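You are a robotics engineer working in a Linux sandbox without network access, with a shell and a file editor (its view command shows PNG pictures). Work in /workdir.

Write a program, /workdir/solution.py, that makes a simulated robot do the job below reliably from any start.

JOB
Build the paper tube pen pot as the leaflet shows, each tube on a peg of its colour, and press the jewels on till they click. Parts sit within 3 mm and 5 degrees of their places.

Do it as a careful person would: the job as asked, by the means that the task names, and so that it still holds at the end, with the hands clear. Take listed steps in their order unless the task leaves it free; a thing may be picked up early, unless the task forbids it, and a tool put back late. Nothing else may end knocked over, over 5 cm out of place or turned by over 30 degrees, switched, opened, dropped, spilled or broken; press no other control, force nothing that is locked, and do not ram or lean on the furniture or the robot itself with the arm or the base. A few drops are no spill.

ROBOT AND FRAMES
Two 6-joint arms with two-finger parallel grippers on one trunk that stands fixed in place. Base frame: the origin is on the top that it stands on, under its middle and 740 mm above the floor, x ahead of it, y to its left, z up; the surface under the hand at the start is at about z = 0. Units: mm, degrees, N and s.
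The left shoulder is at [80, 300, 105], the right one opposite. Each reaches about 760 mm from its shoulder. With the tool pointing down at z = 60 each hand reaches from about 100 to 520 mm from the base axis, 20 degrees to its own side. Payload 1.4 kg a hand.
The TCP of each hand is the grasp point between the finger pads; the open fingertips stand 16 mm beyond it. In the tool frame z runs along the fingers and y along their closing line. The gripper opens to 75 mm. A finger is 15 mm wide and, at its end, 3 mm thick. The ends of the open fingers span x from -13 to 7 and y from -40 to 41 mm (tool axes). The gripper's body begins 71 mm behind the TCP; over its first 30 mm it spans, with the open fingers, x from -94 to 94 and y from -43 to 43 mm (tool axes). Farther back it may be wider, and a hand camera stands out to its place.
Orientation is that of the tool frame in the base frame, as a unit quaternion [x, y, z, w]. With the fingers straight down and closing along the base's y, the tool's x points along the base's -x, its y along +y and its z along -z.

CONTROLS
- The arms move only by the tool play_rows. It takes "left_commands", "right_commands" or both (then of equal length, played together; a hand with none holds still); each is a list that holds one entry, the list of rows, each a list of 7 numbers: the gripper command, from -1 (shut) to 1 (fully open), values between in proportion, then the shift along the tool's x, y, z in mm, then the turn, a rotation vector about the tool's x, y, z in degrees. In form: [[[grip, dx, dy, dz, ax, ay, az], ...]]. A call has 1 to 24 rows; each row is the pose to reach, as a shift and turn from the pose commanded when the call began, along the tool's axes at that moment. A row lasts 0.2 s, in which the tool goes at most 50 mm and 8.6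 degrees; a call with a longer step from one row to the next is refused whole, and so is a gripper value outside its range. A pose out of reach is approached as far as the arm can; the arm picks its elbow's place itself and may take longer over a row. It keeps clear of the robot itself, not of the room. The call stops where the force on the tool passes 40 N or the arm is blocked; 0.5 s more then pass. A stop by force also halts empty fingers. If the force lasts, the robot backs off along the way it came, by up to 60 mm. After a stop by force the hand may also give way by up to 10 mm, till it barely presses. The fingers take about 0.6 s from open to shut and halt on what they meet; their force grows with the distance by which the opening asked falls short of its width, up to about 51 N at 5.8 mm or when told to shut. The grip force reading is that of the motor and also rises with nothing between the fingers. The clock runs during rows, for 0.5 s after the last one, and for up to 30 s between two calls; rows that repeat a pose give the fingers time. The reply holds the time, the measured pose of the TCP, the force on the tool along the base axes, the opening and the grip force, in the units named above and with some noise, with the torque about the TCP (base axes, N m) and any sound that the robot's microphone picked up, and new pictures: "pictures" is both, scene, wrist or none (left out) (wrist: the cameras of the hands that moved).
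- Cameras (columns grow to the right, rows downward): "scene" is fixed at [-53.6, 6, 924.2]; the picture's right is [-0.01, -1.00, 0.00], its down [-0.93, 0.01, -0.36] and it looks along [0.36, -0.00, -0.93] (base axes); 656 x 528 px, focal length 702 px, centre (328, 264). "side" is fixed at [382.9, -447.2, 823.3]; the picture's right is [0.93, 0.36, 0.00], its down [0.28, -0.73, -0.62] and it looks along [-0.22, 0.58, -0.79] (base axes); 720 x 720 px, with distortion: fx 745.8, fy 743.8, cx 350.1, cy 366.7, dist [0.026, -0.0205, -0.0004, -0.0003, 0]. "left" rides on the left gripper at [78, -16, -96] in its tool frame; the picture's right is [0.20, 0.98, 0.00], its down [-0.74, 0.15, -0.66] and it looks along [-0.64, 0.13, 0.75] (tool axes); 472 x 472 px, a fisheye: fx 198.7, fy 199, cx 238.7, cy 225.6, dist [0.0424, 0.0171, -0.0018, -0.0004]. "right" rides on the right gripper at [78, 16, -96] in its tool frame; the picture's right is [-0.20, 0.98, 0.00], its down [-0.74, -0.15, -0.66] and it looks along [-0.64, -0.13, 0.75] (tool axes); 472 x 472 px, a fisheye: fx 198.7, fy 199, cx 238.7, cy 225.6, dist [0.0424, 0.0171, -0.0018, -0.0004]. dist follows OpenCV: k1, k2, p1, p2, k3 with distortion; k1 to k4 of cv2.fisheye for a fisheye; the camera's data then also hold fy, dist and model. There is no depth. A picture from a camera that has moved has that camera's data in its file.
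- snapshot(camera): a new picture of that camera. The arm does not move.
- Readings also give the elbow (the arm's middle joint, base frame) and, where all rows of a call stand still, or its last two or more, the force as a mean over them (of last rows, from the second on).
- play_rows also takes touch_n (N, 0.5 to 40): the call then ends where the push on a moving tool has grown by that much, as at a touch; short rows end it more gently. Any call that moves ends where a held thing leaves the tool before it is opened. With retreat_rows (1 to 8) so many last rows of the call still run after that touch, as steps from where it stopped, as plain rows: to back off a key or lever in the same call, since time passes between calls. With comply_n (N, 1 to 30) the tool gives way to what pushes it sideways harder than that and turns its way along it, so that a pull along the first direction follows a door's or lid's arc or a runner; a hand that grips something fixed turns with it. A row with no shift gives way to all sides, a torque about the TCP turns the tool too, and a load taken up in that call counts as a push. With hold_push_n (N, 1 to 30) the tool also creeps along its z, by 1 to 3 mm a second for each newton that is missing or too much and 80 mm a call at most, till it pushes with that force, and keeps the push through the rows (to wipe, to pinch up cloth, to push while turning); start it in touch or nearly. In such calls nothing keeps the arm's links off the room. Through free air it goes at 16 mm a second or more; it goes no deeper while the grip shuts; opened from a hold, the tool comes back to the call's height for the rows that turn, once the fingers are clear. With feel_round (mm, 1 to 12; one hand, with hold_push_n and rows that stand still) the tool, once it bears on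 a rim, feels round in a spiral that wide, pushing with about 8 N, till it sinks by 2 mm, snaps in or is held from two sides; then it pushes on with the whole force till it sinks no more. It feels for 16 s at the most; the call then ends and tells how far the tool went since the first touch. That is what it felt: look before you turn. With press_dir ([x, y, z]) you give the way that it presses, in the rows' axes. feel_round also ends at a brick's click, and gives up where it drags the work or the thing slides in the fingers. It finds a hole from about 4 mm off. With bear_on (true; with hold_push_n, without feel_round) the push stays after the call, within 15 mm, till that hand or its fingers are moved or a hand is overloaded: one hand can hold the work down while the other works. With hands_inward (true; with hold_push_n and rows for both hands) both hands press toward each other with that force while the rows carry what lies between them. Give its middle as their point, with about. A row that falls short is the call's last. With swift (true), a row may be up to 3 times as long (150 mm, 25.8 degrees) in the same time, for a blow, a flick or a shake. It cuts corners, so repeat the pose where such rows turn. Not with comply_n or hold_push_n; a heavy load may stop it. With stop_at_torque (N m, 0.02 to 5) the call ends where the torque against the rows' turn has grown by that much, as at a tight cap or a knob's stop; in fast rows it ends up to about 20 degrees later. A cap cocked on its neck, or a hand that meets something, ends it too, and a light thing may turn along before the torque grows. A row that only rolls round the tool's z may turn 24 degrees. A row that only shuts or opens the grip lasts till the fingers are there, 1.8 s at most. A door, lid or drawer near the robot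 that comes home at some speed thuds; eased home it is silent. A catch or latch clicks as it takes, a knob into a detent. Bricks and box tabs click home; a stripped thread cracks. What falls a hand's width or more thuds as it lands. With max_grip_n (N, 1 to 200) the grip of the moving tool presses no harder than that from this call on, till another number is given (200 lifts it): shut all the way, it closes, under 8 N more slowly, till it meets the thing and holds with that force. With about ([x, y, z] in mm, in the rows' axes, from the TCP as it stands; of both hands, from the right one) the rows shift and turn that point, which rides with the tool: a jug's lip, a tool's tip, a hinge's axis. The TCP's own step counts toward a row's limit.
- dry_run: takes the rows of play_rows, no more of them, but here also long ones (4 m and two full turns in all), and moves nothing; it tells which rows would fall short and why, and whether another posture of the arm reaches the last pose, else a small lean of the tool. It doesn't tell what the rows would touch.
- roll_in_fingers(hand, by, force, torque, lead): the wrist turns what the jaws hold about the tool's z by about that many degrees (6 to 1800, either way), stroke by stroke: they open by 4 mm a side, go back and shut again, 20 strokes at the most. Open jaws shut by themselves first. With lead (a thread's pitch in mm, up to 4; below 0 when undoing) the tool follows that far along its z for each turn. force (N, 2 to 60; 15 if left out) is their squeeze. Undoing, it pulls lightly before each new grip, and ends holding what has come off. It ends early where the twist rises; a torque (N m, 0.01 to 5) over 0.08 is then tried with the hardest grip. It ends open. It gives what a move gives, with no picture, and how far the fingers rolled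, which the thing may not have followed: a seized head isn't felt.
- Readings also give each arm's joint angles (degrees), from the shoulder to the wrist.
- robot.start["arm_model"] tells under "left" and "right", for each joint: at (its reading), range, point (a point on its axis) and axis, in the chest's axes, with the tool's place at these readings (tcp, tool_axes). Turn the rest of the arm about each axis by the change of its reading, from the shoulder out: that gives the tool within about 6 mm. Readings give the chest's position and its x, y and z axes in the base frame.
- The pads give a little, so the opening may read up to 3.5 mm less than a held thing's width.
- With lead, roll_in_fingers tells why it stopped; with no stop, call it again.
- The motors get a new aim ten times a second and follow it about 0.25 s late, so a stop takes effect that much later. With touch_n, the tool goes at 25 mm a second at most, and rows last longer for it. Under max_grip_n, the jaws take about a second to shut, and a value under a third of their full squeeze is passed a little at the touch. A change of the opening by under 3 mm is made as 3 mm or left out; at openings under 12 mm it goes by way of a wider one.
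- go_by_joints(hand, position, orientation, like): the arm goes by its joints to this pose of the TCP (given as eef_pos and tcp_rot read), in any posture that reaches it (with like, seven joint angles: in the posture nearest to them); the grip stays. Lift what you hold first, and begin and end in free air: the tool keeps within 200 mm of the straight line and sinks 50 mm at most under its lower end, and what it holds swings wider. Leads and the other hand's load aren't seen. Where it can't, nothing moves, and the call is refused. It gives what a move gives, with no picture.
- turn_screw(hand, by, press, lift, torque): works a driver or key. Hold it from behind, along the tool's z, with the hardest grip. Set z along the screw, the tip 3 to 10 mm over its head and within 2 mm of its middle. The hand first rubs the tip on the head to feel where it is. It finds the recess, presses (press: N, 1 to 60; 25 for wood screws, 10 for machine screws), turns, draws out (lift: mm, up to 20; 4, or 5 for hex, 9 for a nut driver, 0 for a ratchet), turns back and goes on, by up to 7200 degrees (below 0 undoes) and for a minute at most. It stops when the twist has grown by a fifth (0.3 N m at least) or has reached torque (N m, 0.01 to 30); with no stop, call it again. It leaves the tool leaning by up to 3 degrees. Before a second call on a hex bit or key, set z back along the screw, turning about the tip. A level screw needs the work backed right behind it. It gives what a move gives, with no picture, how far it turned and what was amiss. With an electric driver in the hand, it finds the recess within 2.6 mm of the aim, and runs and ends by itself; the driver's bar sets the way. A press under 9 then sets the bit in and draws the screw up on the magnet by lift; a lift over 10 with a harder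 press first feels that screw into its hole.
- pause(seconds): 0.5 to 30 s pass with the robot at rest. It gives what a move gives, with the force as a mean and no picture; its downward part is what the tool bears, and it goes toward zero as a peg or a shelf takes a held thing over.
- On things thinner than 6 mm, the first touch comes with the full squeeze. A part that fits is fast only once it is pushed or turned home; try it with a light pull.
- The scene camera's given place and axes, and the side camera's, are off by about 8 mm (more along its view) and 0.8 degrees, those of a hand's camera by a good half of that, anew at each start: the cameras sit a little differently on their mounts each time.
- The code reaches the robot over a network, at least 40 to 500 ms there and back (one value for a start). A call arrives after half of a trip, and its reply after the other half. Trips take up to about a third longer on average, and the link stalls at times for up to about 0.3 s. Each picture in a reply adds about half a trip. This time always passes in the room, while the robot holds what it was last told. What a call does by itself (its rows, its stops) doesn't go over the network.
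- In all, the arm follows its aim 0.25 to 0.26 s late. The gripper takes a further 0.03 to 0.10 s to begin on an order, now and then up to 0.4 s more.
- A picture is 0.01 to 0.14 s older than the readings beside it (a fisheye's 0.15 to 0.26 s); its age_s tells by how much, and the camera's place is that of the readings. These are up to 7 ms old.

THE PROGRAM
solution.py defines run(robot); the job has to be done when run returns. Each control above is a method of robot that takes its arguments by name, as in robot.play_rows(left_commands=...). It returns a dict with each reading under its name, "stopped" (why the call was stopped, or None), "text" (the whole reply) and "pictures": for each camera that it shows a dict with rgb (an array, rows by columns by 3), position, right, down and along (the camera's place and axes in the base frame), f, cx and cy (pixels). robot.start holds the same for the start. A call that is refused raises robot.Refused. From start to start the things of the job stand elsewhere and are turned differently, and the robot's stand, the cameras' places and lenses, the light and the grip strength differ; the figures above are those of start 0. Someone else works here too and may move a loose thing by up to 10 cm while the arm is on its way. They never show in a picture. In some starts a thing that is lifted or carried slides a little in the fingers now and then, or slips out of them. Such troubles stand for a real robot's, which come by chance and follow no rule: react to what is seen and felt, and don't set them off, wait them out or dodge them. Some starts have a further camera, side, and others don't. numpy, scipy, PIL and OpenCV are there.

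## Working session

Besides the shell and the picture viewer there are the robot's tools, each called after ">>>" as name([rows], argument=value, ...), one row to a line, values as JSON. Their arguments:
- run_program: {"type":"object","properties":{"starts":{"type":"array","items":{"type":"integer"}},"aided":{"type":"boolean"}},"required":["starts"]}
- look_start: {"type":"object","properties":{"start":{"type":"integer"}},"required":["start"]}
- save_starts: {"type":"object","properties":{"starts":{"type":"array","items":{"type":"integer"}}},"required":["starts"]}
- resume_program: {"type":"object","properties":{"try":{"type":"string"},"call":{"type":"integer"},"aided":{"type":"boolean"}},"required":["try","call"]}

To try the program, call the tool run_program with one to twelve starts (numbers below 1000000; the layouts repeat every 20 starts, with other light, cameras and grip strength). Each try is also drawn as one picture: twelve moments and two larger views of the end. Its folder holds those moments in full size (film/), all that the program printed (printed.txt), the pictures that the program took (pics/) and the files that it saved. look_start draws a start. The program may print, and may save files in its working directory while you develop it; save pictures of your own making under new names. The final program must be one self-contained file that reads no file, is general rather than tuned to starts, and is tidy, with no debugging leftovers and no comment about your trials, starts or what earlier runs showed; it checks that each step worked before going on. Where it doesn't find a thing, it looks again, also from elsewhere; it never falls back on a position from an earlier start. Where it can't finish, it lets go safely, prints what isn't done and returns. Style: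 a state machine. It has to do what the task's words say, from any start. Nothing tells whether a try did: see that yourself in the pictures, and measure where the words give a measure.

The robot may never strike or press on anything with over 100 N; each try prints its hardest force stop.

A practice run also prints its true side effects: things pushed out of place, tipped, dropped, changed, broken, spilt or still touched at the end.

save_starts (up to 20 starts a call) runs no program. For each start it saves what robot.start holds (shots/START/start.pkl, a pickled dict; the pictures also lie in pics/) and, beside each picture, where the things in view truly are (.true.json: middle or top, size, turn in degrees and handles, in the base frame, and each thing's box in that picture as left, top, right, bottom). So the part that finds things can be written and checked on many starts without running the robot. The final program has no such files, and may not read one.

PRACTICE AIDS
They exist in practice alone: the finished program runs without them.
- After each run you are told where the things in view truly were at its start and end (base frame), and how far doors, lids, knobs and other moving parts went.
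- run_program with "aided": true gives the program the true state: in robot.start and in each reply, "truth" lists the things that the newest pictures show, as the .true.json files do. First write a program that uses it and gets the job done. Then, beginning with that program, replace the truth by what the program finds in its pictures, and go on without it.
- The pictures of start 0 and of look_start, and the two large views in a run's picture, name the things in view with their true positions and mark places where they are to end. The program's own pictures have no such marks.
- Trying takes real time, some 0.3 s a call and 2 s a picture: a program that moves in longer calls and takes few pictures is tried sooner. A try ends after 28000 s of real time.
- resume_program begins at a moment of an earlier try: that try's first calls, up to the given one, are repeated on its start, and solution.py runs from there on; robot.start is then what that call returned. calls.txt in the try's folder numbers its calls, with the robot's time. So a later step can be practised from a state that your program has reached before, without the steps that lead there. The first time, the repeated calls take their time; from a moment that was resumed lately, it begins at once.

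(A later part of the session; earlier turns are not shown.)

```bash
cd /workdir && ls -la && cat build.sh && cat solution.py && cat ex3.py && wc -l p[0-9]_*.py
```

```text
total 143956
drwxr-xr-x  8 agent agent      4096 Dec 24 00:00 .
drwxr-xr-x 22 root  root       4096 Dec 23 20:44 ..
drwxr-xr-x  2 agent agent      4096 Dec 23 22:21 __pycache__
-rwxr-xr-x  1 agent agent        48 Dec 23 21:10 build.sh
-rw-r--r--  1 agent agent      3414 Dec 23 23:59 dbg.py
-rw-r--r--  1 agent agent      1424 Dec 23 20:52 ex.py
-rw-r--r--  1 agent agent      1512 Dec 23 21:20 ex2.py
-rw-r--r--  1 agent agent      4877 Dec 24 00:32 ex3.py
-rw-r--r--  1 agent agent       896 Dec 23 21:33 fake.py
-rw-r--r--  1 agent agent 147077314 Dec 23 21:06 fcams.pkl
-rw-r--r--  1 agent agent      3808 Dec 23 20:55 lib0.py
-rw-r--r--  1 agent agent      6562 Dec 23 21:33 mats.pkl
-rw-r--r--  1 agent agent       318 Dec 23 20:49 mont.py
-rw-r--r--  1 agent agent     17155 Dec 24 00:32 p1_core.py
-rw-r--r--  1 agent agent     11271 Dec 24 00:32 p2_arm.py
-rw-r--r--  1 agent agent      7338 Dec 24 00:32 p3_parts.py
-rw-r--r--  1 agent agent      8594 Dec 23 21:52 p4_space.py
-rw-r--r--  1 agent agent     14439 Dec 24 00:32 p5_see.py
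-rw-r--r--  1 agent agent      3349 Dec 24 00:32 p6_job.py
-rw-r--r--  1 agent agent     17639 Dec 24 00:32 p7_states.py
drwxr-xr-x  2 agent agent      4096 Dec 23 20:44 pics
-rw-r--r--  1 agent agent     79785 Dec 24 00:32 pot.py
drwxr-xr-x 27 agent agent      4096 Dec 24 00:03 runs
drwxr-xr-x 22 agent agent      4096 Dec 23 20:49 shots
-rw-r--r--  1 agent agent       185 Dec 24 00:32 solution.py
drwxr-xr-x  3 agent agent      4096 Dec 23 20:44 start0
-rw-r--r--  1 agent agent       802 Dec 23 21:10 t1.py
-rw-r--r--  1 agent agent      1146 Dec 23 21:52 t10.py
-rw-r--r--  1 agent agent      1242 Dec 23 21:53 t11.py
-rw-r--r--  1 agent agent       956 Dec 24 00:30 t12.py
-rw-r--r--  1 agent agent      1045 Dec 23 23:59 t13.py
-rw-r--r--  1 agent agent      1467 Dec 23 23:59 t14.py
-rw-r--r--  1 agent agent      1679 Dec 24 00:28 t15.py
-rw-r--r--  1 agent agent      1521 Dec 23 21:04 t2.py
-rw-r--r--  1 agent agent      2179 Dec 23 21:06 t3.py
-rw-r--r--  1 agent agent      2379 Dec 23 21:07 t4.py
-rw-r--r--  1 agent agent      2540 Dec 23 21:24 t5.py
-rw-r--r--  1 agent agent       194 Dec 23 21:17 t6.py
-rw-r--r--  1 agent agent       715 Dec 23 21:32 t7.py
-rw-r--r--  1 agent agent       727 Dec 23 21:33 t8.py
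-rw-r--r--  1 agent agent       546 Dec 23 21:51 t9.py
drwxr-xr-x  2 agent agent      4096 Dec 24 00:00 v
-rw-r--r--  1 agent agent      4961 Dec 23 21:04 vis0.py
#!/bin/sh
cd /workdir; cat p[0-9]_*.py > pot.py
import sys
sys.path.insert(0,'/workdir')
from ex3 import *
def main(r):
    j=Job(r,*find_mat(View(r.start['pictures']['scene']))); j.work(j.survey)
def run(robot):
    dev(robot,main)
from pot import *
import pot, pickle, time, traceback
np.set_printoptions(suppress=True,linewidth=220,precision=1)
LOG=[]; OUT=[]; J=[None]; T=[0]; N=[0]; SNAP={}; MOVES=[]; STATE=['']; T0=time.process_time()
def say(*a): OUT.append(f'{T[0]:.0f}s #{N[0]} '+' '.join(map(str,a)))
def keep(tag,v,*extra):
    w=copy.copy(v); w.rgb=cv2.imencode('.png',v.rgb.astype(np.uint8))[1]; w.smooth=w.logs=None; w.call=N[0]; LOG.append((tag,w,None,None)+extra)
def dump():
    say('cpu',round(time.process_time()-T0))
    pickle.dump(LOG,open('log.pkl','wb')); pickle.dump(SNAP,open('snap.pkl','wb')); pickle.dump(MOVES,open('moves.pkl','wb')); open('out.txt','w').write('\n'.join(OUT)+'\n')
class P(pickle.Pickler):
    def persistent_id(self,o):
        if o is ROBOT[0]: return 'robot'
        if isinstance(o,dict) and 'rgb' in o: return 'picture'
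class U(pickle.Unpickler):
    def persistent_load(self,k): return ROBOT[0] if k=='robot' else None
ROBOT=[None]
def snap(j,state):
    import io
    b=io.BytesIO(); P(b).dump(j); SNAP[N[0]]=(state,b.getvalue())
def restore(robot,folder,call):
    import io
    ROBOT[0]=robot
    state,b=pickle.load(open(f'/workdir/runs/{folder}/snap.pkl','rb'))[call]
    j=U(io.BytesIO(b)).load(); J[0]=j; N[0]=call
    return j,state
def spy(robot):
    ROBOT[0]=robot
    play,shot=robot.play_rows,robot.snapshot
    def f(**k):
        r=play(**k); T[0]=r['time_s']; N[0]+=1
        x=[l[:150] for l in r['text'].split('\n') if not l.startswith(('left_','right_','chest','time','left joints','right joints','head pan','stops so far'))]
        n='left' if 'left_commands' in k else 'right'
        MOVES.append((N[0],STATE[0],n,k,{a:b for a,b in r.items() if a!='pictures'}))
        if x or STATE[0]=='press_on' and k['pictures']=='none': say('   TEXT',x,r[n+'_contact_force'])
        return r
    def g(**k):
        N[0]+=1; return shot(**k)
    robot.play_rows,robot.snapshot=f,g
    see=Arm.see
    def s(self,*a,**k):
        v=see(self,*a,**k); j=J[0]; p=j.plan
        v.read=self.read; v.arm=self.name
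        keep(STATE[0],v,copy.deepcopy((j.base,j.parts,j.fixtures)),j.parts.index(p.part) if p and p.part in j.parts else None,p and p.held)
        if not v.sure: say('   grid lost',len(LOG)-1)
        return v
    Arm.see=s
    sc=Cell.scene
    def s2(self):
        v=sc(self); j=J[0]; keep('scene',v,copy.deepcopy((j.base,j.parts,j.fixtures)),None,None); return v
    Cell.scene=s2
    def wrapm(name,after):
        old=getattr(Job,name)
        def g(self,*a,**k):
            pre=self.plan and self.plan.held
            r=old(self,*a,**k); after(self,pre,r,a); return r
        setattr(Job,name,g)
    def aw(j,pre,r,a):
        p=j.plan; st=j.seat_pose(type(p.part),p.seat)
        say(f'    watch v{len(LOG)-1} d={gap(pre,p.held)} q={r:.2f} op={p.arm.opening} off={p.part.spot-st[:3,3]} tilt={p.part.tilt:.1f} F={p.arm.reading("contact_force")}')
    wrapm('watch',aw)
    def ar(j,pre,r,a): say('      rim',gap(j.seat_pose(Rim,0),j.filled[Rim,0].pose),'off',j.plan.part.spot-j.seat_pose(Jewel,j.plan.seat)[:3,3])
    wrapm('follow_rim',ar)
    for name in [n for n in STATES if hasattr(Job,n)]:
        def mk(name):
            old=getattr(Job,name)
            def g(self):
                STATE[0]=name
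                if name in SNAPS: snap(self,name)
                try: r=old(self)
                except Exception as e: say('TROUBLE in',name,repr(e),f'v{len(LOG)-1}'); raise
                p=self.plan
                if name in ('survey','search'): say(name,[(x.name[0],x.colour and x.colour[0]) for x in self.parts if x.name!='tube'],len(self.some(Tube)),f'v{len(LOG)-1}')
                if name=='choose' and p and r==self.approach:
                    t=p.part.pose@p.grip; c=self.space(p.arm)._polar(t)
                    say(f'CHOOSE {p.arm.name} {p.part.colour or ""} {p.part.name} at {p.part.spot[:2]} seat {p.seat} cost {p.cost:.1f} rel {c[3]:.0f} pitch {-c[4]:.0f} turn {p.goal}')
                if name=='check': say(f'  check v{len(LOG)-1}',gap(self.seat_pose(type(p.part),p.seat)@spun(p.goal),p.part.pose),round(self.quality,2),r.__name__)
                return r
            g.__name__=name
            setattr(Job,name,g)
        mk(name)
    init=Job.__init__
    def i2(self,*a,**k): J[0]=self; self.plan=None; init(self,*a,**k)
    Job.__init__=i2
STATES=('survey','choose','approach','grasp','carry','slip_on','lay_on','slide_in','press_on','release','check','finish','recover','search','true_up','inspect','give_up','right_up','push_home','put_down')
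SNAPS=('choose','search','recover','lay_on','slide_in','press_on','inspect')
def dev(robot,go):
    spy(robot)
    try: go(robot)
    except Exception: say(traceback.format_exc()[-900:]); print(traceback.format_exc()[-120:])
    finally: dump()
def resume(robot,folder,call):
    j,state=restore(robot,folder,call); j.work(getattr(j,state))
  389 p1_core.py
  222 p2_arm.py
  160 p3_parts.py
  150 p4_space.py
  292 p5_see.py
   68 p6_job.py
  403 p7_states.py
 1684 total
```

```bash
cd /workdir && cat p1_core.py p2_arm.py
```

```text
import copy
import re

import cv2
import numpy as np
from scipy.optimize import least_squares
from scipy.spatial.transform import Rotation

# The kit, in mm, in the mat's frame: origin on the table under the pot's middle,
# u toward the leaflet, v to the left, z up.
MAT_Z = 8.0
MAT_U, MAT_V = (-80.0, 220.0), (-254.0, 254.0)
GRID_U, GRID_V, GRID = (-50.0, 200.0), (-215.0, 235.0), 50.0
BASE_HALF, BASE_Z = 60.0, 22.0
PEARLS, PEARL_Z = 57.4, 23.0
PEG_RING, PEG_Z, SLOT_Z = 41.0, 58.0, 52.0
TUBE_R, TUBE_BORE, TUBE_LEN = 9.8, 7.6, 90.0
RIM_R, RIM_HOLE, RIM_HIGH, RIM_COLLAR = 50.7, 27.0, 18.0, 8.0
STUD_RING, STUD_R, STUD_HIGH = 40.0, 2.8, 5.0
CARD_HALF, CARD_THICK, CARD_LEN = 25.0, 3.0, 120.0
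JEWEL_R, JEWEL_COLLAR, JEWEL_TABLE, JEWEL_HIGH = 8.8, 9.0, 4.5, 16.0
LEAFLET_U, LEAFLET_SLOPE = 238.0, 61.0
WALL_U, ELBOW_ROOM = 420.0, 520.0
STIFFNESS = np.array([240.0, 330.0, 330.0, 45.0, 37.0, 17.0])  # N m per radian, joint by joint

COLOURS = ("gold", "black", "purple")
UP = np.array([0.0, 0.0, 1.0])
DOWN = np.diag([-1.0, 1.0, -1.0])

# A finger's sections along the tool's z: (z, x of its flared edge, thickness).
FINGER = np.array([[-54, -92, 27], [-42, -75, 20], [-29, -54, 13], [-13, -32, 6.5], [-4, -21.5, 5], [16, -4.5, 2.5]])
FINGER_FRONT = 7.2
FINGERTIP = np.array([1.0, 0.0, 16.0])
# Outline of the open fingers as the left hand's camera sees it (tool axes).
FINGER_OUTLINE = np.array([
    [[7.5, -50.9, -29.7], [7.4, -44.1, -13.1], [6.7, -39.6, 14.5],
     [5.5, -37.5, 16.0], [-3.4, -37.1, 16.0], [-21.3, -37.2, -3.9]],
    [[-18.5, 37.6, 1.3], [-5.0, 37.6, 16.2], [5.4, 37.5, 16.0],
     [6.8, 39.4, 14.6], [7.8, 43.2, -13.0], [7.8, 49.5, -28.2]]])


class Trouble(Exception):
    """A step did not work."""


# ---------------------------------------------------------------- geometry

def turn(vector):
    return Rotation.from_rotvec(np.asarray(vector, float), degrees=True).as_matrix()


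def turn_of(matrix):
    return Rotation.from_matrix(matrix).as_rotvec(degrees=True)


def pose(place=(0, 0, 0), axes=np.eye(3)):
    """A 4 x 4 pose, or a stack of them."""
    out = np.zeros(np.broadcast_shapes(np.shape(place)[:-1], np.shape(axes)[:-2]) + (4, 4))
    out[..., :3, :3], out[..., :3, 3], out[..., 3, 3] = axes, place, 1
    return out


def inverse(t):
    return pose(-t[:3, :3].T @ t[:3, 3], t[:3, :3].T)


def apply(t, points):
    place = t[:3, 3] if t.ndim == 2 else t[..., None, :3, 3]
    return np.asarray(points, float) @ np.swapaxes(t[..., :3, :3], -1, -2) + place


def shifted(t, by):
    return pose(t[..., :3, 3] + by, t[..., :3, :3])


def nudged(t, by):
    """Shift by[:3] and turn by[3:] about the pose's own origin, along the outer axes."""
    return pose(t[:3, 3] + by[..., :3], turn(by[..., 3:]) @ t[:3, :3])


def gap(a, b):
    """The nudge that takes pose a to pose b."""
    return np.r_[b[:3, 3] - a[:3, 3], turn_of(b[:3, :3] @ a[:3, :3].T)]


def tool_axes(heading, pitch):
    """Fingers down and leaning by pitch toward heading, closing level."""
    return turn(np.multiply.outer(heading, UP)) @ turn(np.multiply.outer(pitch, [0, -1, 0])) @ DOWN


def spun(angles):
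    """Poses turned about z by these angles."""
    return pose(axes=turn(np.multiply.outer(angles, UP)))


def grid(*axes):
    return np.stack(np.meshgrid(*axes, indexing="ij"), -1).reshape(-1, len(axes)).astype(float)


def nudges(**steps):
    """All combinations of the listed shifts (x, y, z) and turns (rx, ry, rz)."""
    return grid(*(steps.get(k, [0]) for k in ("x", "y", "z", "rx", "ry", "rz")))


def span(most, step):
    return np.arange(-most, most + step / 2, step)


def length(v):
    return np.linalg.norm(v, axis=-1)


def unit(v):
    return v / (np.linalg.norm(v, axis=-1, keepdims=True) + 1e-12)


def circle(radius, z=0.0, count=24, start=0.0):
    a = np.radians(start) + np.arange(count) * 2 * np.pi / count
    return np.stack([radius * np.cos(a), radius * np.sin(a), np.full(count, z)], -1)


def wrap(angle, period=360.0):
    return (angle + period / 2) % period - period / 2


# ---------------------------------------------------------------- cameras

def sample(image, pixels):
    pixels = np.asarray(pixels, np.float32)
    flat = pixels.reshape(-1, 2)
    padded = np.vstack([flat, np.zeros((1000 - len(flat) % 1000, 2), np.float32)])
    out = cv2.remap(image, padded.reshape(-1, 1000, 2), None, cv2.INTER_LINEAR)
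    out = out.reshape((-1,) + image.shape[2:])[:len(flat)]
    return out.reshape(pixels.shape[:-1] + image.shape[2:])


class View:
    """A picture with its lens and the camera's pose."""

    def __init__(self, picture):
        self.rgb = picture["rgb"].astype(np.float32)
        self.smooth = cv2.GaussianBlur(self.rgb, (0, 0), 0.6)
        self.logs = np.log(self.smooth + 12)
        axes = np.array([picture["right"], picture["down"], picture["along"]], float).T
        self.pose = pose(picture["position"], Rotation.from_matrix(axes).as_matrix())
        self.focal = np.array([picture["f"], picture.get("fy", picture["f"])])
        self.centre = np.array([picture["cx"], picture["cy"]])
        self.dist = np.r_[picture.get("dist", []), np.zeros(5)][:5]
        self.fisheye = picture.get("model") == "fisheye"
        self.tool, self.opening, self.sure = None, 0.0, True

    def at(self, new_pose):
        other = copy.copy(self)
        other.pose = new_pose
        return other

    @property
    def eye(self):
        return self.pose[:3, 3]

    def _bend(self, x, y):
        k, r2 = self.dist, x * x + y * y
        return (1 + r2 * (k[0] + r2 * (k[1] + r2 * k[4])),
                2 * k[2] * x * y + k[3] * (r2 + 2 * x * x),
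                k[2] * (r2 + 2 * y * y) + 2 * k[3] * x * y)

    def _stretch(self, angle):
        k, a2 = self.dist, np.minimum(angle * angle, 2.5)
        return 1 + a2 * (k[0] + a2 * (k[1] + a2 * (k[2] + a2 * k[3])))

    def project(self, points):
        v = (np.asarray(points, float) - self.eye) @ self.pose[:3, :3]
        if self.fisheye:
            r = np.hypot(v[..., 0], v[..., 1]) + 1e-9
            angle = np.arctan2(r, v[..., 2])
            flat = v[..., :2] * (angle * self._stretch(angle) / r)[..., None]
        else:
            x, y = v[..., 0] / v[..., 2], v[..., 1] / v[..., 2]
            gain, dx, dy = self._bend(x, y)
            flat = np.stack([x * gain + dx, y * gain + dy], -1)
        return flat * self.focal + self.centre

    def own_rays(self, pixels):
        flat = (np.asarray(pixels, float) - self.centre) / self.focal
        if self.fisheye:
            angle = r = np.hypot(flat[..., 0], flat[..., 1]) + 1e-9
            for _ in range(8):
                angle = r / self._stretch(angle)
            return np.concatenate([flat * (np.sin(angle) / r)[..., None], np.cos(angle)[..., None]], -1)
        x, y = flat[..., 0], flat[..., 1]
        for _ in range(6):
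            gain, dx, dy = self._bend(x, y)
            x, y = (flat[..., 0] - dx) / gain, (flat[..., 1] - dy) / gain
        return unit(np.stack([x, y, np.ones_like(x)], -1))

    def on_level(self, pixels, z):
        rays = self.own_rays(pixels) @ self.pose[:3, :3].T
        return self.eye + rays * ((z - self.eye[2]) / np.minimum(rays[..., 2], -1e-3))[..., None]

    def shows(self, pixels):
        size = np.array(self.rgb.shape[1::-1])
        inside = ((pixels > 2) & (pixels < size - 3)).all(-1)
        if self.fisheye:
            inside &= np.linalg.norm(pixels - self.centre, axis=-1) < 0.49 * size[0]
        return inside

    def colours(self, points):
        return sample(self.rgb, self.project(points))

    def hand_mask(self):
        """The pixels that the camera's own hand covers."""
        mask = np.zeros(self.rgb.shape[:2], np.uint8)
        if self.tool is not None:
            half = self.opening / 2
            shapes = [[[x, s * (half + y), z] for z, back, thick in pair for x in (back, FINGER_FRONT) for y in (0, thick)]
                      for pair in zip(FINGER[:-1], FINGER[1:]) for s in (1, -1)]
            for corners in shapes + [grid([-94, 8], np.linspace(-66, 66, 5), [-54, -75, -135])]:
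                pixels = self.project(apply(self.tool, corners)).astype(np.int32)
                cv2.fillConvexPoly(mask, cv2.convexHull(pixels), 255)
        return cv2.dilate(mask, np.ones((5, 5), np.uint8))


# ---------------------------------------------------------------- where a camera is, by the mat's grid

def is_mat_blue(c):
    r, g, b = c[..., 0], c[..., 1], c[..., 2]
    return (b > 1.25 * r + 4) & (g > 1.1 * r) & (b > 1.1 * g) & (g - r > 0.25 * (b - r))


def on_open_mat(p, margin=0.0):
    u, v = p[..., 0], p[..., 1]
    return ((u > MAT_U[0] + margin) & (u < MAT_U[1] - margin) & (np.abs(v) < MAT_V[1] - margin)
            & (np.maximum(np.abs(u), np.abs(v)) > BASE_HALF - 3))


def floor_at(p):
    """The height of the mat or the table under these points."""
    u, v = p[..., 0], p[..., 1]
    return MAT_Z * ((u > MAT_U[0]) & (u < MAT_U[1]) & (np.abs(v) < MAT_V[1]))


class GridMarks:
    """The thin light lines on blue in one picture, as rays in the camera's axes."""

    def __init__(self, view):
        smooth = cv2.GaussianBlur(view.rgb, (0, 0), 0.8)
        light = np.log(cv2.GaussianBlur(view.rgb @ np.float32([0.6, 0.4, 0]), (0, 0), 1.0) + 12)
        d1, d2 = np.float32([[-0.5, 0, 0.5]]), np.float32([[1, -2, 1]])
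        gx, gy, xx, yy = (cv2.filter2D(light, -1, k) for k in (d1, d1.T, d2, d2.T))
        xy = cv2.filter2D(gx, -1, d1.T)
        bend = (xx + yy) / 2 - np.hypot((xx - yy) / 2, xy)
        at = np.nonzero(bend < -0.02)
        angle = 0.5 * np.arctan2(-2 * xy[at], (yy - xx)[at])
        normal = np.stack([np.cos(angle), np.sin(angle)], -1)
        step = -((gx[at] * normal[:, 0] + gy[at] * normal[:, 1]) / bend[at])[:, None] * normal
        pixels = np.stack(at[::-1], -1) + step
        a, b, mid = (sample(smooth, pixels + s * normal) for s in (2.7, -2.7, 0))
        good = ((np.abs(step).max(1) < 0.55) & is_mat_blue(a) & is_mat_blue(b)
                & (mid[:, 0] > np.maximum(a[:, 0], b[:, 0]) + 3)
                & (np.abs(np.log((a[:, 2] + 5) / (b[:, 2] + 5))) < 0.2))
        pixels, normal = pixels[good], normal[good]
        self.count = len(pixels)
        self.rays = np.array([view.own_rays(pixels + s) for s in (0, 0.5 * normal, normal[:, ::-1] * [0.5, -0.5])])
        blue = cv2.erode(is_mat_blue(smooth).astype(np.uint8), np.ones((3, 3), np.uint8))
        self.blue = view.own_rays(np.argwhere(blue[::6, ::6])[:, ::-1] * 6.0)

    @staticmethod
    def hits(places, axes, rays):
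        v = rays @ np.swapaxes(axes, 1, 2)
        return v * ((MAT_Z - places[:, 2:3]) / np.minimum(v[..., 2], -0.01))[..., None]

    def settle(self, places, axes, scales, count=None):
        """Pull several guesses of the camera's pose onto the grid; rate each."""
        rays = self.rays[:, np.linspace(0, self.count - 1, min(count or self.count, self.count)).astype(int)]
        prior = np.diag([15.0 ** -2] * 3 + [5.0 ** -2] * 3)
        x = np.zeros((len(places), 6))
        for scale in scales:
            p, r = places + x[:, :3], turn(x[:, 3:]) @ axes
            v, across, along = (self.hits(p, r, k) for k in rays)
            across, along, spot = 2 * (across - v), 2 * (along - v), p[:, None] + v
            runs_u = np.abs(along[..., 0]) > np.abs(along[..., 1])
            value, step_a, step_b, reach = (np.where(runs_u, k[..., 1], k[..., 0]) for k in (spot, across, along, v))
            first, last = (np.where(runs_u, GRID_V[i], GRID_U[i]) for i in (0, 1))
            line = np.clip(first + np.round((value - first) / GRID) * GRID, first, last)
            per_pixel = np.hypot(step_a, step_b) + 1e-6
            miss = (value - line) / per_pixel
            slope = np.stack([~runs_u, runs_u, -reach / v[..., 2]], -1)
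            jac = np.concatenate([slope, np.radians(np.cross(v, slope))], -1) / per_pixel[..., None]
            usable = on_open_mat(spot, 13) & (np.abs(step_b) < 0.45 * np.hypot(along[..., 0], along[..., 1]))
            weighted = np.swapaxes(jac * (4 * usable / (1 + (miss / scale) ** 2) ** 2)[..., None], 1, 2)
            info = weighted @ jac + prior
            x = x - np.linalg.solve(info, weighted @ miss[..., None] + (x @ prior)[..., None])[..., 0]
        p, r = places + x[:, :3], turn(x[:, 3:]) @ axes
        return p, r, (usable & (np.abs(miss) < 0.8)).mean(1), info

    def blue_share(self, places, axes):
        return on_open_mat(places[:, None] + self.hits(places, axes, self.blue), -4).mean(1)

    def best(self, places, axes, handicap=0.0):
        """(pose, covariance) of the guess that fits best, or None."""
        if self.count < 80:
            return None
        p, r, share, _ = self.settle(places, axes, (6, 6, 4, 3, 2, 1.2, 0.8), 250)
        k = np.argmax(share + self.blue_share(p, r) - (handicap(p, r) if handicap else 0))
        p, r, share, info = self.settle(p[k:k + 1], r[k:k + 1], (1.5, 1, 0.7, 0.6, 0.6))
        if share[0] < 0.55 or share[0] * self.count < 70:
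            return None
        return pose(p[0], r[0]), np.linalg.inv(info[0])


def find_mat(view):
    """The mat's pose in the base frame and the fixed camera's pose over the mat; None if it isn't seen."""
    marks = GridMarks(view)
    if marks.count < 150:
        return None
    eye, axes = view.eye[None], view.pose[None, :3, :3]
    spots, _, ahead = (eye + marks.hits(eye, axes, k)[0] for k in marks.rays)
    along = ahead - spots
    heading = np.degrees(np.angle(np.exp(4j * np.arctan2(along[:, 1], along[:, 0])).sum())) / 4
    guesses = []
    for quarter in range(4):
        r = turn([0, 0, heading + 90 * quarter])
        own, runs = spots @ r, np.abs(along @ r)
        middle = np.median(own, 0)
        origin = []
        for i, first in enumerate((GRID_U[0], GRID_V[0])):
            phase = np.angle(np.exp(2j * np.pi * own[runs[:, i] < runs[:, 1 - i], i] / GRID).sum())
            zero = phase * GRID / (2 * np.pi) - first
            origin.append(zero + GRID * (np.round((middle[i] - zero) / GRID) + np.arange(-5, 6)))
        guesses += [pose(r @ [u, v, 0], r) for u in origin[0] for v in origin[1]]
    eyes = np.array([inverse(g) @ view.pose for g in guesses])
    eyes = eyes[np.argsort(-marks.blue_share(eyes[:, :3, 3], eyes[:, :3, :3]))[:12]]
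    found = marks.best(eyes[:, :3, 3], eyes[:, :3, :3])
    if found is None:
        return None
    mat = view.pose @ inverse(found[0])
    level = turn([0, 0, np.degrees(np.arctan2(mat[1, 0], mat[0, 0]))])
    return pose((view.eye - level @ found[0][:3, 3]) * [1, 1, 0], level), found[0]


def locate(view, pivot, wide):
    """The camera's true pose near view.pose, which is mostly wrong by a turn about pivot."""
    angles = np.array([-6, -3, 0, 3, 6.0]) if wide else np.array([-1.5, 0, 1.5])
    turns = turn(grid(angles, angles, angles))
    places, axes = pivot + turns @ (view.eye - pivot), turns @ view.pose[:3, :3]
    own_pivot = apply(inverse(view.pose), pivot)
    marks = GridMarks(view)

    def handicap(p, r):
        return (np.linalg.norm(p + r @ own_pivot - pivot, axis=1) / (250.0 if wide else 60.0)) ** 2

    found = marks.best(places, axes, handicap)
    if found is not None and wide:
        steps = np.array([[u, v, 0] for u in (0, -GRID, GRID) for v in (0, -GRID, GRID)])
        found = marks.best(found[0][:3, 3] + steps, np.tile(found[0][:3, :3], (9, 1, 1)), handicap)
    return found


def fit_mount(view, mirror):
    """The hand camera's true pose on the tool, from the open fingers' outline in view."""
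    spots, runs = [], []
    for finger in FINGER_OUTLINE * [1, mirror, 1]:
        for a, b in zip(finger[:-1], finger[1:]):
            count = int(np.clip(np.linalg.norm(b - a) / 1.5, 3, 10))
            spots.append(a + (np.arange(count)[:, None] + 0.5) / count * (b - a))
            runs.append(np.tile(unit(b - a), (count, 1)))
    spots, runs = np.vstack(spots), np.vstack(runs)
    normal = mirror * unit(view.project(spots + 0.1 * runs) - view.project(spots))[:, ::-1] * [1, -1]
    light = cv2.GaussianBlur(view.rgb.max(2), (0, 0), 0.6)
    logs = np.log(light + 10)
    wide = np.arange(-12, 12.1, 1.0)
    tries = grid(wide, wide, np.arange(-15, 15.1, 3)) @ view.pose[:3, :3].T
    pixels = view.project(spots[None] - tries[:, None])
    rating = np.clip(sample(logs, pixels + 1.5 * normal) - sample(logs, pixels - 1.5 * normal), -0.3, 0.5).mean(1)
    x = np.r_[tries[np.argmax(rating)], 0, 0, 0]
    steps = np.arange(-2.5, 2.51, 0.25)
    for _ in range(3):
        pixels = view.at(nudged(view.pose, x)).project(spots)
        profile = sample(light, pixels[:, None] + steps[:, None] * normal[:, None])
        rise = np.maximum(np.diff(profile, axis=1), 0) ** 2
        edge = pixels + ((rise * (steps[1:] - 0.125)).sum(1) / (rise.sum(1) + 1e-6))[:, None] * normal
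        weight = np.clip((profile[:, -1] - profile[:, 0]) / 25, 0, 1)

        def misses(y):
            off = ((view.at(nudged(view.pose, y)).project(spots) - edge) * normal).sum(1)
            return np.r_[weight * off / 0.3, y[:3] / 20, y[3:] / 0.2]

        x = least_squares(misses, x, loss="cauchy").x
    return nudged(view.pose, x), rating.max()


# ---------------------------------------------------------------- arms

class Chain:
    """An arm's links, from the robot's arm model, in the base frame."""

    def __init__(self, model, chest):
        used = [i for i, (low, high) in enumerate(model["range"]) if high > low]
        self.range = np.array(model["range"], float)[used]
        self.at = np.array(model["at"], float)[used]
        self.points = np.array(model["point"], float)[used] + chest
        self.axes = unit(np.array(model["axis"], float)[used])
        self.tool = pose(np.array(model["tcp"]) + chest,
                         Rotation.from_matrix(np.array(model["tool_axes"]).T).as_matrix())
        self.square = np.array([0, 0, 90, 90, 90, 0.0])
        tool, p, a = self.forward(self.square)
        self.foot = p[0]
        self.signs = np.sign([a[0, 2], a[1, 1], a[2, 1], a[3, 1], a[4, 0], a[5, 2]])
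        wrist = np.array([p[5, 0], p[5, 1], p[4, 2]])
        self.wrist = apply(inverse(tool), wrist)
        self.shoulder, self.upper, self.fore, self.neck = (
            complex(d[0], d[2]) for d in (p[1] - p[0], p[2] - p[1], p[3] - p[2], wrist - p[3]))

    def forward(self, joints):
        """Tool pose, and a point and the axis of each joint."""
        t, points, axes = np.eye(4), [], []
        for point, axis, angle in zip(self.points, self.axes, joints - self.at):
            points.append(apply(t, point))
            axes.append(t[:3, :3] @ axis)
            r = cv2.Rodrigues(axis * np.radians(angle))[0]
            t = t @ pose(point - r @ point, r)
        return t @ self.tool, np.array(points), np.array(axes)

    def solve(self, tools):
        """For tool poses: the joint angles (nan if too far), and the points that the arm's links run through."""
        wrist = tools[:, :3, 3] + tools[:, :3, :3] @ self.wrist
        d = wrist - self.foot
        swing = np.arctan2(d[:, 1], d[:, 0])
        own = turn(np.degrees(-swing)[:, None] * UP) @ tools[:, :3, :3] @ DOWN
        pitch = np.arctan2(own[:, 0, 2], own[:, 2, 2])
        lean = -np.arcsin(np.clip(own[:, 1, 2], -1, 1))
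        roll = np.arctan2(own[:, 1, 0], own[:, 1, 1])
        end = np.hypot(d[:, 0], d[:, 1]) + 1j * d[:, 2] - self.neck * np.exp(-1j * pitch)
        span = end - self.shoulder
        cosine = (abs(span) ** 2 + abs(self.upper) ** 2 - abs(self.fore) ** 2) / (2 * abs(span) * abs(self.upper))
        upper = abs(self.upper) * np.exp(1j * (np.angle(span) + np.arccos(np.clip(cosine, -1, 1))))
        first, second = -np.angle(upper / self.upper), -np.angle((span - upper) / self.fore)
        turns = np.stack([swing, first, second - first, pitch - second, lean, roll], -1)
        joints = self.square + self.signs * np.degrees(turns)
        joints[np.abs(cosine) > 0.985] = np.nan
        centre = np.hypot(d[:, 0], d[:, 1]) + 1j * d[:, 2]
        flat = np.stack([0 * end - 40j, 0 * end + self.shoulder, self.shoulder + upper, end, centre,
                         centre + 60 * np.exp(-1j * pitch)], 1)
        return joints, self.foot + np.stack([flat.real * np.cos(swing)[:, None], flat.real * np.sin(swing)[:, None],
                                             flat.imag], -1)

    def give(self, tool):
        """How far the soft joints' aim has to lie beyond this pose for each newton that the tool presses down."""
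        _, points, axes = self.forward(np.nan_to_num(self.solve(tool[None])[0][0], nan=45.0))
        levers = np.cross(axes, tool[:3, 3] - points)
        angles = -levers[:, 2] / 1000 / STIFFNESS
        return np.r_[angles @ levers, np.degrees(angles @ axes)]

    def room(self, joints):
        """Degrees to the nearest joint limit."""
        return np.nan_to_num(np.minimum(joints - self.range[:, 0], self.range[:, 1] - joints).min(-1), nan=-90.0)


class Drift:
    """How the tool's true pose departs from the read one, learnt from the hand's pictures."""

    SPREAD = np.r_[[1.5] * 6, [0.4] * 3, [2.0] * 3, [2.0] * 3, [10.0] * 3, [0.8] * 3]
    LOCAL = np.diag([0.8 ** 2] * 3 + [0.15 ** 2] * 3)
    PLAY = np.diag([0.5 ** 2] * 3 + [0.1 ** 2] * 3)
    GUESS = np.diag([1.5 ** 2] * 3 + [0.4 ** 2] * 3)

    def __init__(self, chain):
        self.chain, self.seen, self.weights = chain, [], None

    def _terms(self, read):
        joints = np.nan_to_num(self.chain.solve(read[None])[0][0], nan=45.0)
        _, points, axes = self.chain.forward(joints)
        place, r, eye, none = read[:3, 3], read[:3, :3], np.eye(3), np.zeros((3, 3))
        by_joint = np.hstack([np.radians(np.cross(axes, place - points)), axes])
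        sag = by_joint[1:4] * np.linalg.norm((place - points[1:4])[:, :2], axis=1)[:, None] / 200
        columns = np.vstack([by_joint, sag, np.hstack([r.T, none]), np.hstack([none, r.T]), np.hstack([eye, none]),
                             np.hstack([np.radians(np.cross(eye, place - [280, 0, 0])), eye])])
        return columns.T * self.SPREAD, joints

    def _link(self, terms, joints):
        near = np.exp(-(((joints[:, None] - self.joints[None]) / 18.0) ** 2).sum(-1) / 2)
        return terms @ self.terms.T + np.kron(near, self.LOCAL)

    def learn(self, read, true, doubt):
        self.seen = self.seen[-39:] + [(*self._terms(read), gap(read, true), doubt + self.PLAY)]
        self.terms = np.vstack([s[0] for s in self.seen])
        self.joints = np.array([s[1] for s in self.seen])
        link = self._link(self.terms, self.joints)
        for i, s in enumerate(self.seen):
            link[6 * i:6 * i + 6, 6 * i:6 * i + 6] += s[3]
        self.weights = np.linalg.solve(link, np.concatenate([s[2] for s in self.seen]))

    def error(self, read):
        if self.weights is None:
            return np.zeros(6)
        terms, joints = self._terms(read)
        return self._link(terms, joints[None]) @ self.weights

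    def true_of(self, read):
        return nudged(read, self.error(read))

    def read_of(self, true):
        read = true
        for _ in range(3):
            read = nudged(true, -self.error(read))
        return read


class Arm:
    """One arm, moved by true tool poses in the mat's frame."""

    def __init__(self, robot, name, mat):
        self.robot, self.name, self.mat = robot, name, mat
        self.side = 1 if name == "left" else -1
        self.chain = Chain(robot.start["arm_model"][name], np.array(robot.start["chest position"]))
        self.drift = Drift(self.chain)
        self.foot = apply(inverse(mat), self.chain.foot)
        self.ahead = -np.degrees(np.arctan2(mat[1, 0], mat[0, 0]))
        self.reply, self.unseen, self.clicked = robot.start, None, False
        self.grip = 1.0
        self.given_mount = self.mount = inverse(self.read) @ View(robot.start["pictures"][name]).pose
        self.tool = inverse(mat) @ self.read

    def reading(self, what):
        return self.reply[f"{self.name}_{what}"]

    @property
    def read(self):
        return pose(self.reading("eef_pos"), Rotation.from_quat(self.reading("tcp_rot")).as_matrix())

    @property
    def opening(self):
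        return self.reading("opening")

    def posture(self, tools):
        """For true tool poses: degrees to the nearest joint limit, the roll, and the links' points."""
        joints, links = self.chain.solve(self.mat @ tools)
        read, true = self.chain.solve(np.array([self.read, self.mat @ self.tool]))[0]
        joints += np.clip(np.nan_to_num(read - true), -7, 7)
        return self.chain.room(joints), joints[:, 5], apply(inverse(self.mat), links)

    def play(self, goals, opening=None, speed=35.0, rest=1, look=True, slack=9.0, **options):
        """Run through goals (poses as read); returns why it ended early, if it did."""
        if opening is not None:
            self.grip = float(np.clip(opening / 37.5 - 1, -1, 1))
        stations, last = [], self.read
        for goal in goals:
            d = gap(last, goal)
            count = int(max(1, np.ceil(length(d[:3]) / speed), np.ceil(length(d[3:]) / 7)))
            stations += [nudged(last, d * k / count) for k in range(1, count + 1)]
            last = goal
        stations += [last] * rest
        why, command = None, self.read
        while stations and not why:
            now, stations = stations[:24], stations[24:]
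            steps = inverse(command) @ np.array(now)
            rows = [[self.grip, *map(float, t[:3, 3]), *map(float, turn_of(t[:3, :3]))] for t in steps]
            self.reply = self.robot.play_rows(**{f"{self.name}_commands": [rows]}, **options,
                                              pictures="wrist" if look and not stations else "none")
            self.unseen = self.reply.get("pictures", {}).get(self.name)
            command, why = now[-1], self.reply["stopped"]
            self.clicked |= bool(re.search(r"heard:.*(snap|click)", self.reply["text"]))
            if not why and length(gap(command, self.read)[:3]) > slack:
                why = "the arm fell short"
        self.tool = inverse(self.mat) @ self.drift.true_of(self.read)
        return why

    def go(self, tools, **options):
        """Move through true poses, beginning from where the tool is now known to be."""
        odd = gap(self.drift.read_of(self.mat @ self.tool), self.read)
        fades = [np.exp(-length(t[:3, 3] - self.tool[:3, 3]) / 60) for t in tools]
        return self.play([nudged(self.drift.read_of(self.mat @ t), odd * k) for t, k in zip(tools, fades)], **options)

    def picture(self):
        """The picture that came with the last move, or a new one."""
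        picture, self.unseen = self.unseen, None
        return View(picture or self.robot.snapshot(camera=self.name)["pictures"][self.name])

    def calibrate(self, views):
        """Find the camera's place on the tool in pictures of the open fingers."""
        mean = views[0].at(self.given_mount)
        mean.rgb = np.mean([v.rgb for v in views], 0)
        mount, rating = fit_mount(mean, self.side)
        if rating > 0.25:
            self.mount = mount
        return rating > 0.25

    def see(self, view=None):
        """A picture of the hand's camera, posed by the mat's grid, which also corrects self.tool."""
        view = view or self.picture()
        read = view.pose @ inverse(self.given_mount)
        tool = guess = inverse(self.mat) @ self.drift.true_of(read)
        view = view.at(guess @ self.mount)
        trained = len(self.drift.seen) > 2
        found = locate(view, guess[:3, 3], wide=not trained)
        if found is not None:
            tool = found[0] @ inverse(self.mount)
            lever = np.eye(6)
            lever[:3, 3:] = np.radians(np.cross(np.eye(3), tool[:3, 3] - found[0][:3, 3])).T
            carry = np.kron(np.eye(2), self.mat[:3, :3]) @ lever
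            doubt = 2 * carry @ found[1] @ carry.T
            if trained and length(gap(guess, tool)[:3]) > 15:
                tool, found = guess, None
            else:
                self.drift.learn(read, self.mat @ tool, doubt)
                trust = np.linalg.solve(2 * lever @ found[1] @ lever.T + Drift.GUESS, gap(guess, tool))
                tool = nudged(guess, Drift.GUESS @ trust) if trained else tool
        self.tool = tool
        view = view.at(tool @ self.mount)
        view.tool, view.opening, view.sure = tool, self.opening, found is not None
        return view
```

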